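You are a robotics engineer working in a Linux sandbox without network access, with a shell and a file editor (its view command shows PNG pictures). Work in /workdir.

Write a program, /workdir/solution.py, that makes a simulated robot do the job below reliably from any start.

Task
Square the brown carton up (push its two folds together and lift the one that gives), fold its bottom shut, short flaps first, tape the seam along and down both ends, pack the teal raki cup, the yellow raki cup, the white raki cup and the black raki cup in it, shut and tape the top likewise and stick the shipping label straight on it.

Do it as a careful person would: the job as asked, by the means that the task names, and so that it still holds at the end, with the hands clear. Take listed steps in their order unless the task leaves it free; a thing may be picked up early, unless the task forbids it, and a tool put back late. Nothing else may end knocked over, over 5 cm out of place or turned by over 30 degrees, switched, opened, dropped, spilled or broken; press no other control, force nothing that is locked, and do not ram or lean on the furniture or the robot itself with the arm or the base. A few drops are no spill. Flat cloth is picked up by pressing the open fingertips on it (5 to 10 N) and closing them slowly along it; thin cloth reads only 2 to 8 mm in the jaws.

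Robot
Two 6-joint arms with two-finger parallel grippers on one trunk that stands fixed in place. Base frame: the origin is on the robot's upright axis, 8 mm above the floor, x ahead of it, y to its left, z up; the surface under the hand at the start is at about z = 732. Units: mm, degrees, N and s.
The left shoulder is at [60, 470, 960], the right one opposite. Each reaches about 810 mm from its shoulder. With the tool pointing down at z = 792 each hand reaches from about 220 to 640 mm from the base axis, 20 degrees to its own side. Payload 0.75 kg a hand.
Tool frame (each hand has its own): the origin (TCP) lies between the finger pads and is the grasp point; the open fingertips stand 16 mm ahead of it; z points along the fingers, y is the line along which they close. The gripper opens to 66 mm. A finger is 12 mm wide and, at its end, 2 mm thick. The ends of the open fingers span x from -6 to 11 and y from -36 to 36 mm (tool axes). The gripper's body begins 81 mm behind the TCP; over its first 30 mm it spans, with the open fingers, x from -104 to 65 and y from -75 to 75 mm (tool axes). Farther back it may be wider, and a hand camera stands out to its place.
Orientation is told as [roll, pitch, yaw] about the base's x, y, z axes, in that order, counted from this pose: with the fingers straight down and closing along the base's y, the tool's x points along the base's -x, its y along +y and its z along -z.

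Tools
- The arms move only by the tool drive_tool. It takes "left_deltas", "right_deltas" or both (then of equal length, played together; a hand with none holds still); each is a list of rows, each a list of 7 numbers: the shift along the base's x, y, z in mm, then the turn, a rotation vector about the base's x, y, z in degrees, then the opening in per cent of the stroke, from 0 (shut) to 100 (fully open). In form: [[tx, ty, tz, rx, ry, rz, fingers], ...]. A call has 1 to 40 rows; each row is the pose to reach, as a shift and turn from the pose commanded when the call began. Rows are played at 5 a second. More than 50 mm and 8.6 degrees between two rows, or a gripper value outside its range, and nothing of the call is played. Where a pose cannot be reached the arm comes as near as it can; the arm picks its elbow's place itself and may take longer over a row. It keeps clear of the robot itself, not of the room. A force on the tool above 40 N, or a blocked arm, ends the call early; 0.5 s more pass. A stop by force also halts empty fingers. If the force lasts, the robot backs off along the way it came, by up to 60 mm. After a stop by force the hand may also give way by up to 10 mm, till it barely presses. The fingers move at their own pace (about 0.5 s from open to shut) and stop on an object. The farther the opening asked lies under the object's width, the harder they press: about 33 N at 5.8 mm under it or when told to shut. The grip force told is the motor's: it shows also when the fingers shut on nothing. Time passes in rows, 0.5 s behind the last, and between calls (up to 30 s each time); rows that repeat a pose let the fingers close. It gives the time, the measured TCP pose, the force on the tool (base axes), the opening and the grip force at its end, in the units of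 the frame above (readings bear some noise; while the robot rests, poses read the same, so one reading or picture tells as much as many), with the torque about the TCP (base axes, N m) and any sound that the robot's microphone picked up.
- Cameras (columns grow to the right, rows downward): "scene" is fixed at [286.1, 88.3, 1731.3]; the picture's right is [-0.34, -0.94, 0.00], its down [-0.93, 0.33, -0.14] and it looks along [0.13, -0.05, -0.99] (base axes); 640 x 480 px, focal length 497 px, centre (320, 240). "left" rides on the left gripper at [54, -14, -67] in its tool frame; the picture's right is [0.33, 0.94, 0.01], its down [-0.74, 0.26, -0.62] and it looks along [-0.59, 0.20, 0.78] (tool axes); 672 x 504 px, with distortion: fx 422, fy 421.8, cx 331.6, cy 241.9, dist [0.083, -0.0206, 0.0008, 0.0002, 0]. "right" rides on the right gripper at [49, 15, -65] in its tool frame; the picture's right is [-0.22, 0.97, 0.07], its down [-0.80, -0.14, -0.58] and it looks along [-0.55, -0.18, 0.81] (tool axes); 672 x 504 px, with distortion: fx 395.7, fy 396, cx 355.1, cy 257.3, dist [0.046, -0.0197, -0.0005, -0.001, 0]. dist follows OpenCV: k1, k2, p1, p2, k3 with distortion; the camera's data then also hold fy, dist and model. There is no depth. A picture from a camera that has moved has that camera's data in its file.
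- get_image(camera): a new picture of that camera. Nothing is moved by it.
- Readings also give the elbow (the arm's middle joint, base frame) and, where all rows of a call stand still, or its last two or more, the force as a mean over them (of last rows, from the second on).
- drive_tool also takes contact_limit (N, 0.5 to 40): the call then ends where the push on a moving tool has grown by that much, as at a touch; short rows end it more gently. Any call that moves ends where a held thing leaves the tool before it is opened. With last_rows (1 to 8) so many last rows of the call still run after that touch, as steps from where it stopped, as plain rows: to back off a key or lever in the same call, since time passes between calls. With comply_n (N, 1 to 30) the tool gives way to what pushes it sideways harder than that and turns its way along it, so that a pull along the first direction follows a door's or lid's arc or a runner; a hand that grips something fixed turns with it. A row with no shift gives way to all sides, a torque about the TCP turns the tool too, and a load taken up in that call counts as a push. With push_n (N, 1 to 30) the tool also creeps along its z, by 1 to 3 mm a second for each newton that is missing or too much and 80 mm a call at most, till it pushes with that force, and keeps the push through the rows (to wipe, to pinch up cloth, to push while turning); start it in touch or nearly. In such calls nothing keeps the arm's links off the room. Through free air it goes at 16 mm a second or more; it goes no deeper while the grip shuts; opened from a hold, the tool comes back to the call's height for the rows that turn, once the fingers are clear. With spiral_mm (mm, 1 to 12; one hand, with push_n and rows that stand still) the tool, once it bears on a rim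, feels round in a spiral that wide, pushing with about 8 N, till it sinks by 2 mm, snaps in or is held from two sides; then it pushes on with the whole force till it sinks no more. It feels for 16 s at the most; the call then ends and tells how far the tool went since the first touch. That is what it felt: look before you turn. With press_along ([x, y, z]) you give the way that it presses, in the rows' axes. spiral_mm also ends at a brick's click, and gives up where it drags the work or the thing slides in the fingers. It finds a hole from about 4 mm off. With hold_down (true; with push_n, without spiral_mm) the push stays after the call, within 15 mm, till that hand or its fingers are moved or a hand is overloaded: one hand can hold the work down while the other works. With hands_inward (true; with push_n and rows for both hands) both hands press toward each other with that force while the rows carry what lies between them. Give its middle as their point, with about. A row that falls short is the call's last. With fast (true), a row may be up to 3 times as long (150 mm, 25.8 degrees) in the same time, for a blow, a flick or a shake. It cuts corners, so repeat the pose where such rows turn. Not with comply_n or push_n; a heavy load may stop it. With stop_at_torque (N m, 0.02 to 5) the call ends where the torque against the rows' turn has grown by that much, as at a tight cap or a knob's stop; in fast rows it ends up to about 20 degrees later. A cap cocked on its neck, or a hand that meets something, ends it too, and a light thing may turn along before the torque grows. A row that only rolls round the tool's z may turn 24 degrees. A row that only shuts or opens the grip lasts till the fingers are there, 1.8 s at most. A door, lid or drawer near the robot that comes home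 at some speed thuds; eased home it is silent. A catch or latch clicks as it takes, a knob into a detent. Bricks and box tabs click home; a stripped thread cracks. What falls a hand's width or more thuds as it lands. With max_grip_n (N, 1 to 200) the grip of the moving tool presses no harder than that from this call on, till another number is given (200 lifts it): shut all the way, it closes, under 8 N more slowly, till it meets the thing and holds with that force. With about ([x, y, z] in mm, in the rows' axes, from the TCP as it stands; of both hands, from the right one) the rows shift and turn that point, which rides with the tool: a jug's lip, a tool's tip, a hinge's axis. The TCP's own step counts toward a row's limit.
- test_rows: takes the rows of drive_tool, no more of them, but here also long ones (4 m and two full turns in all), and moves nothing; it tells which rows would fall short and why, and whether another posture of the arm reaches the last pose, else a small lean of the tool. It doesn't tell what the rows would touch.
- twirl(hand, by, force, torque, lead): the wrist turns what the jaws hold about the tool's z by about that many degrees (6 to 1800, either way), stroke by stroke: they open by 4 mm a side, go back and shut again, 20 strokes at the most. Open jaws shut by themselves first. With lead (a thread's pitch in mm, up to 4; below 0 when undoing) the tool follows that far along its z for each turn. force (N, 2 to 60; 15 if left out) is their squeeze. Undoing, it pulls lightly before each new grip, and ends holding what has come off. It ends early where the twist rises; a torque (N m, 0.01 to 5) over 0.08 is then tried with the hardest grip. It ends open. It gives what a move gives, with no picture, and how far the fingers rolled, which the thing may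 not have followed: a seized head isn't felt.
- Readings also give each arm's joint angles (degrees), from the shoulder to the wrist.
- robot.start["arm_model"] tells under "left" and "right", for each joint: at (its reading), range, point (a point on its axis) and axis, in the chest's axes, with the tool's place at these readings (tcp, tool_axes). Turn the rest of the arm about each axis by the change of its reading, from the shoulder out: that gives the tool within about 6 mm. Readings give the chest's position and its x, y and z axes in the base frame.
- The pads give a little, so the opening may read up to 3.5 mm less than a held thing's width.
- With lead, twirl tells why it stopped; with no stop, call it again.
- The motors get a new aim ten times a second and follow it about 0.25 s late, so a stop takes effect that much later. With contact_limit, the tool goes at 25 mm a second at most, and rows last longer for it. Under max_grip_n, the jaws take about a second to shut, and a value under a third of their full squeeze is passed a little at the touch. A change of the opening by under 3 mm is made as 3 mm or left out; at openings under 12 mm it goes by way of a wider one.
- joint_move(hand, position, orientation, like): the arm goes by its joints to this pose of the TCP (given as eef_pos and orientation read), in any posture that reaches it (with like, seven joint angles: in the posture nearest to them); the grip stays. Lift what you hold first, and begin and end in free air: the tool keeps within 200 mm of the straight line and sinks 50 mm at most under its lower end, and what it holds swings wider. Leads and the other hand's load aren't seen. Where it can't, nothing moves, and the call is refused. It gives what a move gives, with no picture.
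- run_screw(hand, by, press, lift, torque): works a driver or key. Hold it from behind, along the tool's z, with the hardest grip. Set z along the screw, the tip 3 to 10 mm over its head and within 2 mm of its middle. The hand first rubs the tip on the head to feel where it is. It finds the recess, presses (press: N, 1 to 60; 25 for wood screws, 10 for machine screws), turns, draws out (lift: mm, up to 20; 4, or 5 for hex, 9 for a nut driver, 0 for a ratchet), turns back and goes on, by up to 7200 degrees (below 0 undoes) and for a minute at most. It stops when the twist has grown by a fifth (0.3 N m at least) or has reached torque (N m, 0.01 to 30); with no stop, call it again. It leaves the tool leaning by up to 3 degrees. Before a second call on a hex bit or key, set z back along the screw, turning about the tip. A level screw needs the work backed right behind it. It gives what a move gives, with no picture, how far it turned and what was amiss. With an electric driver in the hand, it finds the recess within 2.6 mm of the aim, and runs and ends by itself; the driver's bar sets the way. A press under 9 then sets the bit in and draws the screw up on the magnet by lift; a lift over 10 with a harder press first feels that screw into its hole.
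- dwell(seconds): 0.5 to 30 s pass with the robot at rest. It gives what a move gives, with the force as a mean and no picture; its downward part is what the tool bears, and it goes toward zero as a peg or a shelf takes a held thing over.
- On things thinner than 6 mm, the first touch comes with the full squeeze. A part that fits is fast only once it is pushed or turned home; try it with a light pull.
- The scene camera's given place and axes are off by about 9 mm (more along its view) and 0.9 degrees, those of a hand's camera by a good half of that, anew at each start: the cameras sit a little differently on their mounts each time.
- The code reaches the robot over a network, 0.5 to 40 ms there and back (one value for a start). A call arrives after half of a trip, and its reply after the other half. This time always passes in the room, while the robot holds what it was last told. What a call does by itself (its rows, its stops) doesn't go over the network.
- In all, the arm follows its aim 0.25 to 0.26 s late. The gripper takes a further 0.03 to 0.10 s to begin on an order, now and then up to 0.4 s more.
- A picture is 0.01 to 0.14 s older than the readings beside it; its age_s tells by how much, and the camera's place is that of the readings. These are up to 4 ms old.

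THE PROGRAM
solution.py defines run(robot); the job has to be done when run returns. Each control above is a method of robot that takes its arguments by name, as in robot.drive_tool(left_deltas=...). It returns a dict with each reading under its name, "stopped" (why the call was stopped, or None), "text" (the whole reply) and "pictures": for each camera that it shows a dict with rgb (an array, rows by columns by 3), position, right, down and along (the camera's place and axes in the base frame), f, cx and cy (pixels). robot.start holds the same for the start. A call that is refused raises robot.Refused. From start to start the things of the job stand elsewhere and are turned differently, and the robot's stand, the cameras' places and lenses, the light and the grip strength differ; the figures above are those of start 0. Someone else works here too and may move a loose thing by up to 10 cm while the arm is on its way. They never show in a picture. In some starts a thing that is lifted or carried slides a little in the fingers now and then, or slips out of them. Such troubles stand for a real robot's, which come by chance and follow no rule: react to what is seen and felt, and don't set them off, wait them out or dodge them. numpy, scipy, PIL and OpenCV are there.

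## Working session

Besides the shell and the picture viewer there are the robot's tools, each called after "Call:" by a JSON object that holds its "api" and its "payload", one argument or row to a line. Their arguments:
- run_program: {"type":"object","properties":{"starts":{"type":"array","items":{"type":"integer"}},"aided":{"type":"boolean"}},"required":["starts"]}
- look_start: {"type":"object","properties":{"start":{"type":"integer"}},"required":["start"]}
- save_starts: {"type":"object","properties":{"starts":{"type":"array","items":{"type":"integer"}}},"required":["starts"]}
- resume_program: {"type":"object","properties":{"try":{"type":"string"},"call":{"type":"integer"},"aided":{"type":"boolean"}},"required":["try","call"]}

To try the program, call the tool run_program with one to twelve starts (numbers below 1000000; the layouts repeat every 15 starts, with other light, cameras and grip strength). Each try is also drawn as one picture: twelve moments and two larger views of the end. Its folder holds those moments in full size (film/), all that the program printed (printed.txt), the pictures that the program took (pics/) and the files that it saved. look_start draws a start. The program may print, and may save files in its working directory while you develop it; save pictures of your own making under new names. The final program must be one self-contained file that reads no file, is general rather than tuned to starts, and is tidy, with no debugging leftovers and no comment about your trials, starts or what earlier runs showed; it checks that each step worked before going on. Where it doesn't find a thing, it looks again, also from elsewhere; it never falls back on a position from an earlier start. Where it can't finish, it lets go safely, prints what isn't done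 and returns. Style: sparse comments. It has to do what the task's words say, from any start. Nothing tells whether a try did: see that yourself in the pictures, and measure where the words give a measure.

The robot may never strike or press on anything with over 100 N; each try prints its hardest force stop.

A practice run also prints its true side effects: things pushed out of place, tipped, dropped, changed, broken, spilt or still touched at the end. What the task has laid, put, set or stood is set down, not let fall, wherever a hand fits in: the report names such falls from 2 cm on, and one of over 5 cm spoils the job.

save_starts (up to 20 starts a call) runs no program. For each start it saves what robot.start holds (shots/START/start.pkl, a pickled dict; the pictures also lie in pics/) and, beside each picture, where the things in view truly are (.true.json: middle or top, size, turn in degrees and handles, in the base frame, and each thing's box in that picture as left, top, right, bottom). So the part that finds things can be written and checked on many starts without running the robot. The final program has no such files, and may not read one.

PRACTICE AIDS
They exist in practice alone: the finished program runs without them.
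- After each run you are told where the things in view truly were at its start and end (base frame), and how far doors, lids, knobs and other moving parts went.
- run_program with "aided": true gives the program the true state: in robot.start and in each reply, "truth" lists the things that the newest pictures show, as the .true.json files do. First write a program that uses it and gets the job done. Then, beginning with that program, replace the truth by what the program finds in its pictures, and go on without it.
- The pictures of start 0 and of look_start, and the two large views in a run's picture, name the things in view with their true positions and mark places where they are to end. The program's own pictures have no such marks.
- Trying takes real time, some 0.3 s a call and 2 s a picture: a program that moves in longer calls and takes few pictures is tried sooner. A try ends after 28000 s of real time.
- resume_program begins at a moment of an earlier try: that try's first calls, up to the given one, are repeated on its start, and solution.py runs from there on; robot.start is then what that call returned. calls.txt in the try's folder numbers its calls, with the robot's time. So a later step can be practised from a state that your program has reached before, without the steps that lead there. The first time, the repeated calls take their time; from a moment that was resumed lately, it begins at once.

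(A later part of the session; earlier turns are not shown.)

```bash
cd /workdir && wc -l src/*
```

```text
   151 src/10_geometry.py
   151 src/20_arm.py
   241 src/25_motion.py
    61 src/30_camera.py
    88 src/35_calibration.py
    57 src/40_carton.py
    98 src/45_vision.py
   268 src/50_things.py
   152 src/60_holds.py
   219 src/70_bench.py
   880 src/80_job.py
    24 src/90_run.py
  2390 total
```

```bash
cd /workdir && cat src/50_things.py
```

```text
# ------------------------------------------------------------------ things

LEAFLET_SLOPE = 54.0
SLOTS = [stroke((x, end * 50, 12), (x, end * 110, 12)) for x in (42, 48) for end in (-1, 1)]

CUP_HEIGHT, CUP_RADIUS = 50.0, 24.0
CUP_BOXES = [([-21, -21, 0], [21, 21, 52])]
CUP_OUTLINE = [ring(0, 0, CUP_HEIGHT - 1, 21.7), ring(0, 0, CUP_HEIGHT - 1, 18)]
# Its edges: height, radius, the way that they face along the axis.
CUP_RINGS = ((0, 15.5, -1), (13.5, 24, -1), (38, 24.5, 0), (50, 22.7, 1))

# The gun's x runs along its handle, its y toward the side of the roll.
GUN_LIES = 29.0
GUN_UPSET = shift(0, 0, 20) @ turn(1, -4) @ turn(0, 180)
GUN_MIDDLE, ROLLER = vec(114, 15, -2), vec(234, -33, 0)
GUN_OUTLINE = [ring(130, 26, 24.5, 54), ring(130, 26, 24.5, 38), ring(234, -33, 25, 12), rectangle(-61, -11, 66, 11, 12)]
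GUN_IN_HAND = [ring(130, 26, 24.5, 54)[13:24], ring(130, 26, -22.5, 54)[17:24], stroke((71, -6, 13), (71, 6, 13)),
               stroke((55, 20, -25), (55, 40, -25))]
GUN_PLATE = [stroke(*vec([56, 160, 238, 231, 191, 56, 56], [40, 39, -31, -41, -31, -14, 40], -29))]
GUN_BOXES = [([-61, -12, -16], [70, 12, 16]), ([66, -28, -29], [184, 80, 29]), ([180, -45, -29], [246, 10, 29])]

LABEL_LIES = 75.0
LABEL_OUTLINE = [rectangle(-57, -38, 57, 38, 0)]
LABEL_MARGIN = rectangle(-53, -35, 53, 35, 0)
FEEDER_BOXES = [([-35, -60, -75], [86, 60, 1]), ([-57, -38, -3], [57, 38, 1])]


def level(z, middle=(450, 80), half=(270, 600), cell=2.0):
    return grid(*[m + np.arange(-h, h + 1, cell) for m, h in zip(middle, half)], [z])[:, :, 0]


def find_leaflet(spots):
    """The frame in the middle of the leaflet's foot, its x pointing away from the robot."""
    spots = spots[(spots[:, 2] > 790) & (spots[:, 0] > 560)]
    yaws = np.arange(-40, 40, 0.5)
    feet = at(turn(2, -yaws), spots)
    feet[..., 0] -= (feet[..., 2] - 700) * cos(LEAFLET_SLOPE) / sin(LEAFLET_SLOPE)
    on = np.abs(feet[..., 0] - np.median(feet[..., 0], 1)[:, None]) < 3
    k = on.sum(1).argmax()
    x, y, _ = feet[k, on[k]].T
    return turn(2, yaws[k]) @ shift(x.mean(), np.percentile(y, [1, 99]).mean(), 700)


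def bare_table(views, points):
    """Where most views show the table's own colour."""
    votes = -0.3
    for view in views:
        r, g, b = np.moveaxis(cv2.blur(view.tones, (3, 3)), 2, 0)
        grey = (r < 1.27 * b) & (b < 1.25 * r) & (g > 0.42)
        steep = unit(origin(view.pose) - points)[..., 2] ** 2
        votes += steep * view.sample(points, np.float32(1.5 * grey - 0.5) * view.clear)
    return votes > 0


def brownness(view, backdrop):
    """1 where the picture shows card, -1 where it does not, 0 where that cannot be told."""
    r, g, b = np.moveaxis(cv2.blur(view.tones, (3, 3)), 2, 0)
    bleached = (r * view.arm.white[0] > DAZZLING) & (b < 0.95)
    weight = np.clip((r - 1.27 * b) / 0.08, np.float32(bleached) - 1, 1)
    pixels = grid(np.arange(2, len(r), 4), np.arange(2, len(r.T), 4))[..., ::-1]
    far = at(view.pose, 3000 * view.bearings(pixels)).reshape(pixels.shape[:2] + (3,))
    doubtful = cv2.resize(np.uint8(hidden(backdrop, far, origin(view.pose))), r.shape[::-1]) > 0
    doubtful |= (r > 1.6 * g + 0.1) | (g > 2.1 * b + 0.15)
    return np.where(doubtful, np.minimum(weight, 0), weight) * view.clear


def agreement(views, backdrop, carton):
    """How well the carton covers the brown in the views (up to 1)."""
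    weights = [brownness(view, backdrop) for view in views]
    brown, known = [np.maximum(w, 0) for w in weights], [np.abs(w) for w in weights]
    panels, around = [corners([(pose[None], half + more) for pose, half in carton.panels()]) for more in (0, 12)]
    inside = cover(views, brown, panels)[0]
    return inside / (cover(views, brown, around)[0] + cover(views, known, panels)[0] - inside + 500)


def fit_carton(views, backdrop, guesses, spread, wander=0):
    """The carton that best covers the brown in the views, and how well it does.

    The spread is that of x, y, z, heading and shear. With wander it is also sought that far off.
    """
    weights = [brownness(view, backdrop) for view in views]
    small = [cv2.resize(weight, None, fx=0.25, fy=0.25, interpolation=cv2.INTER_AREA) for weight in weights]

    def varied(carton, values):
        loose = carton.shear > FLAT and not carton.sealed and carton.folds[BACK] < 30
        shear = np.maximum(carton.shear + loose * values[..., 4], FLAT)
        risen = shift(0, 0, WIDTH / 2 * (sin(shear) - sin(carton.shear)) * carton.pose[2, 1])
        pose = shift(origin(carton.pose) + values[..., :3]) @ turn(2, values[..., 3]) @ shift(-origin(carton.pose))
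        return carton.but(pose=risen @ pose @ carton.pose, shear=shear)

    def covered(carton, values, maps):
        return cover(views, maps, corners(varied(carton, values).panels()))

    def improved(carton, maps, share, rounds):
        def score(values):
            return covered(carton, values, maps) - 40 * ((values / np.maximum(spread, 1)) ** 2).sum(1)
        return varied(carton, climb(score, np.zeros(5), share * vec(*spread), rounds))

    if wander:
        steps = np.arange(-wander, wander + 1, 30)
        tries = grid(steps, steps, [0], np.arange(-90, 90, 22.5), [0]).reshape(-1, 5)
        guesses = [varied(guess, tries[covered(guess, tries, small).argmax()]) for guess in guesses]
    guesses = [improved(improved(guess, small, 1, 12), small, 0.6, 12) for guess in guesses]
    still = np.zeros((1, 5))
    carton = improved(max(guesses, key=lambda guess: covered(guess, still, small)), weights, 0.25, 16)
    return carton, agreement(views, backdrop, carton)


def find_flat_carton(views, backdrop, z, z_spread):
    guess = Carton.lying(place(430, 210, z, -90), FLAT)
    carton, fit = fit_carton(views, backdrop, [guess], (12, 12, z_spread, 8, 0), 240)
    middle = carton.pose @ turn(0, -90)
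    bases = middle @ turn(2, vec(0, 180)) @ turn(0, 90) @ inv(Carton.lying(np.eye(4), FLAT).pose)
    return bases[contrast(views, SLOTS, bases).argmax()], fit


def sharpened(views, outline, pose, spread=(1.5, 1.5, 0, 1.5)):
    values = climb(lambda v: contrast(views, outline, pose @ place(*v.T)), np.zeros(4), vec(*spread), 10)
    return pose @ place(*values)


def colour_at(views, points):
    seen = np.vstack([view.sample(points[None], view.tones)[view.sample(points[None], view.clear) > 0]
                      for view in views])
    return np.median(seen, 0) + 0.01 if len(seen) else np.full(3, np.nan)


def taped(views, carton):
    """Whether tape, redder or shinier than card, shows all along the top seam and down both ends."""
    seam = seam_of(carton)
    faces = [(seam @ shift((LENGTH / 2 + CARD) * end, 0, 0) @ turn(1, 90 * end), end * vec(10, 20, 30)) for end in (-1, 1)]
    for face, places in faces + [(seam, range(-85, 86, 17))]:
        view = max(views, key=lambda view: unit(origin(view.pose) - origin(face)) @ face[:3, 2])
        for s in places:
            tape, card = [colour_at([view], at(face, grid(s + np.r_[-3:4], y, [0]).reshape(-1, 3)))
                          for y in (np.r_[-14:15], np.r_[-50:-34, 34:50])]
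            r, g, b = tape / card
            dazzled = max(tape[0], card[0]) * view.arm.white[0] > DAZZLING
            STATE.setdefault('red', []).append(round(100 * r ** 1.5 / g) if r > 0 else 0)  # DEV
            if r ** 1.5 < 1.05 * g and (not dazzled or 0.7 < b < 1.15):
                return False
    return True


def find_gun(views, points):
    """The gun's pose, on its plate or upside down, and how well it shows; its handle has to show red."""
    found = []
    for side, outline, height in ((shift(0, 0, GUN_LIES), GUN_OUTLINE, 51), (GUN_UPSET, GUN_PLATE, 58)):
        outline = [at(side, line) for line in outline]
        pose, fit = best_place(views, outline, points + height * Z, np.arange(-180, 180, 2.0))
        pose = sharpened(views, outline, pose @ shift(0, 0, -height), (1.5, 1.5, 0, 0.7)) @ side
        r, g, _ = colour_at(views, at(pose, stroke((-50, 0, 0), (50, 0, 0))))
        found.append((pose, fit * (r > 1.5 * g)))
    return max(found, key=lambda f: f[1])


def gun_grip(x, z, pitch):
    """A hand on the gun's handle, in the gun's frame."""
    return shift(x, 0, z) @ turn(1, 90 + pitch) @ turn(2, 180)


def find_grip(own, others, hand):
    """How the gun has slid and swung in the hand, from that hand's view and others of its plate."""
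    def score(values):
        poses = hand @ inv(shift(0, values[:, 3], 0) @ gun_grip(*values.T[:3]))
        return contrast([own], GUN_IN_HAND, poses) + 2 * contrast(others, GUN_PLATE, poses, 2)

    for view in (own, *others):
        view.unmask()
    tries = grid(np.arange(20, 61, 1.5), np.arange(-9, 10, 1.5), np.arange(22, 66, 1.0), [-3, 0]).reshape(-1, 4)
    scores = np.concatenate([score(part) for part in np.array_split(tries, 30)])
    best = climb(score, tries[scores.argmax()], vec(1, 1, 1, 1))
    return shift(0, best[3], 0) @ gun_grip(*best[:3]), score(best[None])[0]


def find_label(views, points):
    pose, fit = best_place(views, LABEL_OUTLINE, points, np.arange(-90, 90, 3.0))
    return sharpened(views, LABEL_OUTLINE, pose), fit


def label_pinch(s, aside, h, pitch, askew):
    """A hand on the label's end, in the label's frame."""
    return pointing(vec(s, aside, h), 0, pitch, 90) @ shift(TIP) @ turn(1, askew) @ shift(-TIP)


def find_pinch(view, hand):
    """How far the label has slid along and aside and turned in the hand, and how well it shows."""
    def poses(values):
        s, aside, askew, droop = values.T
        return hand @ inv(label_pinch(s - 43, aside, 0, -droop, askew))

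    def score(values, reach):
        margin = at(poses(values), LABEL_MARGIN)
        return contrast([view], LABEL_OUTLINE, poses(values), reach) - view.sample(margin, brown).mean(-1)

    view.unmask()
    brown = np.float32(view.tones[..., 0] > 1.3 * view.tones[..., 2])
    tries = grid(np.arange(-12, 7, 3), np.arange(-12, 13, 3), np.arange(-40, 41, 2), [16]).reshape(-1, 4)
    best = climb(lambda values: score(values, 1.2), tries[score(tries, 3).argmax()], vec(1.5, 1.5, 1.5, 3))
    return best[:3], score(best[None], 1.2)[0]


def cup_name(colour):
    r, g, b = colour
    if g > 1.35 * r + 0.03:
        return "teal"
    if r > 1.7 * b + 0.08:
        return "yellow"
    return "white" if g > 0.45 else "black"


def find_cup(views, points, name, taken):
    """The foot of the upright cup of that colour, outside the boxes that are taken, and how well it shows."""
    fit, _ = search(views, CUP_OUTLINE, points + (CUP_HEIGHT - 1) * Z, [0])
    fit[gap_to(taken, points + 25 * Z) < 10] = 0
    peaks = np.argwhere((fit == ndimage.maximum_filter(fit, 21)) & (fit > 0.15))
    for k in sorted(map(tuple, peaks), key=lambda k: -fit[k])[:6]:
        foot = sharpened(views, CUP_OUTLINE, shift(points[k]), (1, 1, 0, 0))
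        if cup_name(colour_at(views, at(foot, ring(0, 0, CUP_HEIGHT, 19.8)))) == name:
            return foot, fit[k]
    return None, 0


def cup_likeness(views, poses, reach):
    """How sharply the views show a cup's edges, and its brown sleeve between them, at each of the poses."""
    z, radius, end = np.repeat(CUP_RINGS, 24, 0).T
    out = vec(cos(15 * np.arange(len(z))), sin(15 * np.arange(len(z))), 0)
    points, tangents = at(poses, radius[:, None] * out + z[:, None] * Z), along(poses, np.cross(Z, out))
    sleeve = at(poses, 24 * out + (17 + 0.35 * z[:, None]) * Z)
    total, count = 0, 20
    for view in views:
        eye = unit(origin(view.pose) - points)
        side, face = (along(poses, out) * eye).sum(-1) > 0, end * (poses[:, None, :3, 2] * eye).sum(-1) > 0.5
        seen = (side | face) * view.sample(points, view.clear)
        shades = cv2.GaussianBlur(np.log(view.tones + 0.08), (0, 0), 0.7 * reach)
        a, b = [view.sample(points + step * unit(np.cross(tangents, eye)), shades) for step in (-reach, reach)]
        not_brown = view.sample(sleeve, np.float32(view.tones[..., 0] < 1.5 * view.tones[..., 2]))
        total, count = total + (seen * (np.tanh(1.5 * norm(a - b)) - 0.5 * side * not_brown)).sum(-1), count + seen.sum(-1)
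    return total / count


def tumbled(x, y, z, yaw, tilt):
    """A cup over a point of the table, its mouth tilted from up toward the yaw."""
    return place(x, y, z + CUP_RADIUS, yaw) @ turn(1, tilt) @ shift(0, 0, -CUP_HEIGHT / 2)


def tilt_of(cup):
    return 90 - 90 * round(cup[2, 2])


def find_fallen_cup(views, points):
    """The pose of a cup that lies or stands, either way up, at one of the points, and how well it shows."""
    turns = [(yaw, 90) for yaw in range(0, 360, 12)] + [(0, 0), (0, 180)]
    tries = [np.c_[points, np.tile(angles, (len(points), 1))] for angles in turns]
    fits = [cup_likeness(views, tumbled(*values.T), 2.5) for values in tries]
    best = np.array([climb(lambda v: cup_likeness(views, tumbled(*v.T), 1.2), tries[k][fits[k].argmax()], vec(2, 2, 0.5, 4, 1), 10)
                     for k in np.argsort(np.max(fits, 1))[-6:]])
    fits = cup_likeness(views, tumbled(*best.T), 1.2)
    STATE['fits'] = np.c_[best, 100 * fits]  # DEV
    x, y, _, yaw, tilt = best[fits.argmax()]
    return tumbled(x, y, points[0, 2], yaw, 90 * round(tilt / 90)), fits.max()


def brown_spot(views, backdrop, points, weights):
    """The point of a weighted grid that the views agree most to be brown, and how much they do."""
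    seen = [view.sample(points, brownness(view, backdrop)) for view in views]
    brown = weights * ndimage.gaussian_filter(np.sum(seen, 0) / (np.abs(seen).sum(0) + 0.5), 2)
    return points[np.unravel_index(brown.argmax(), brown.shape)], brown.max()
```

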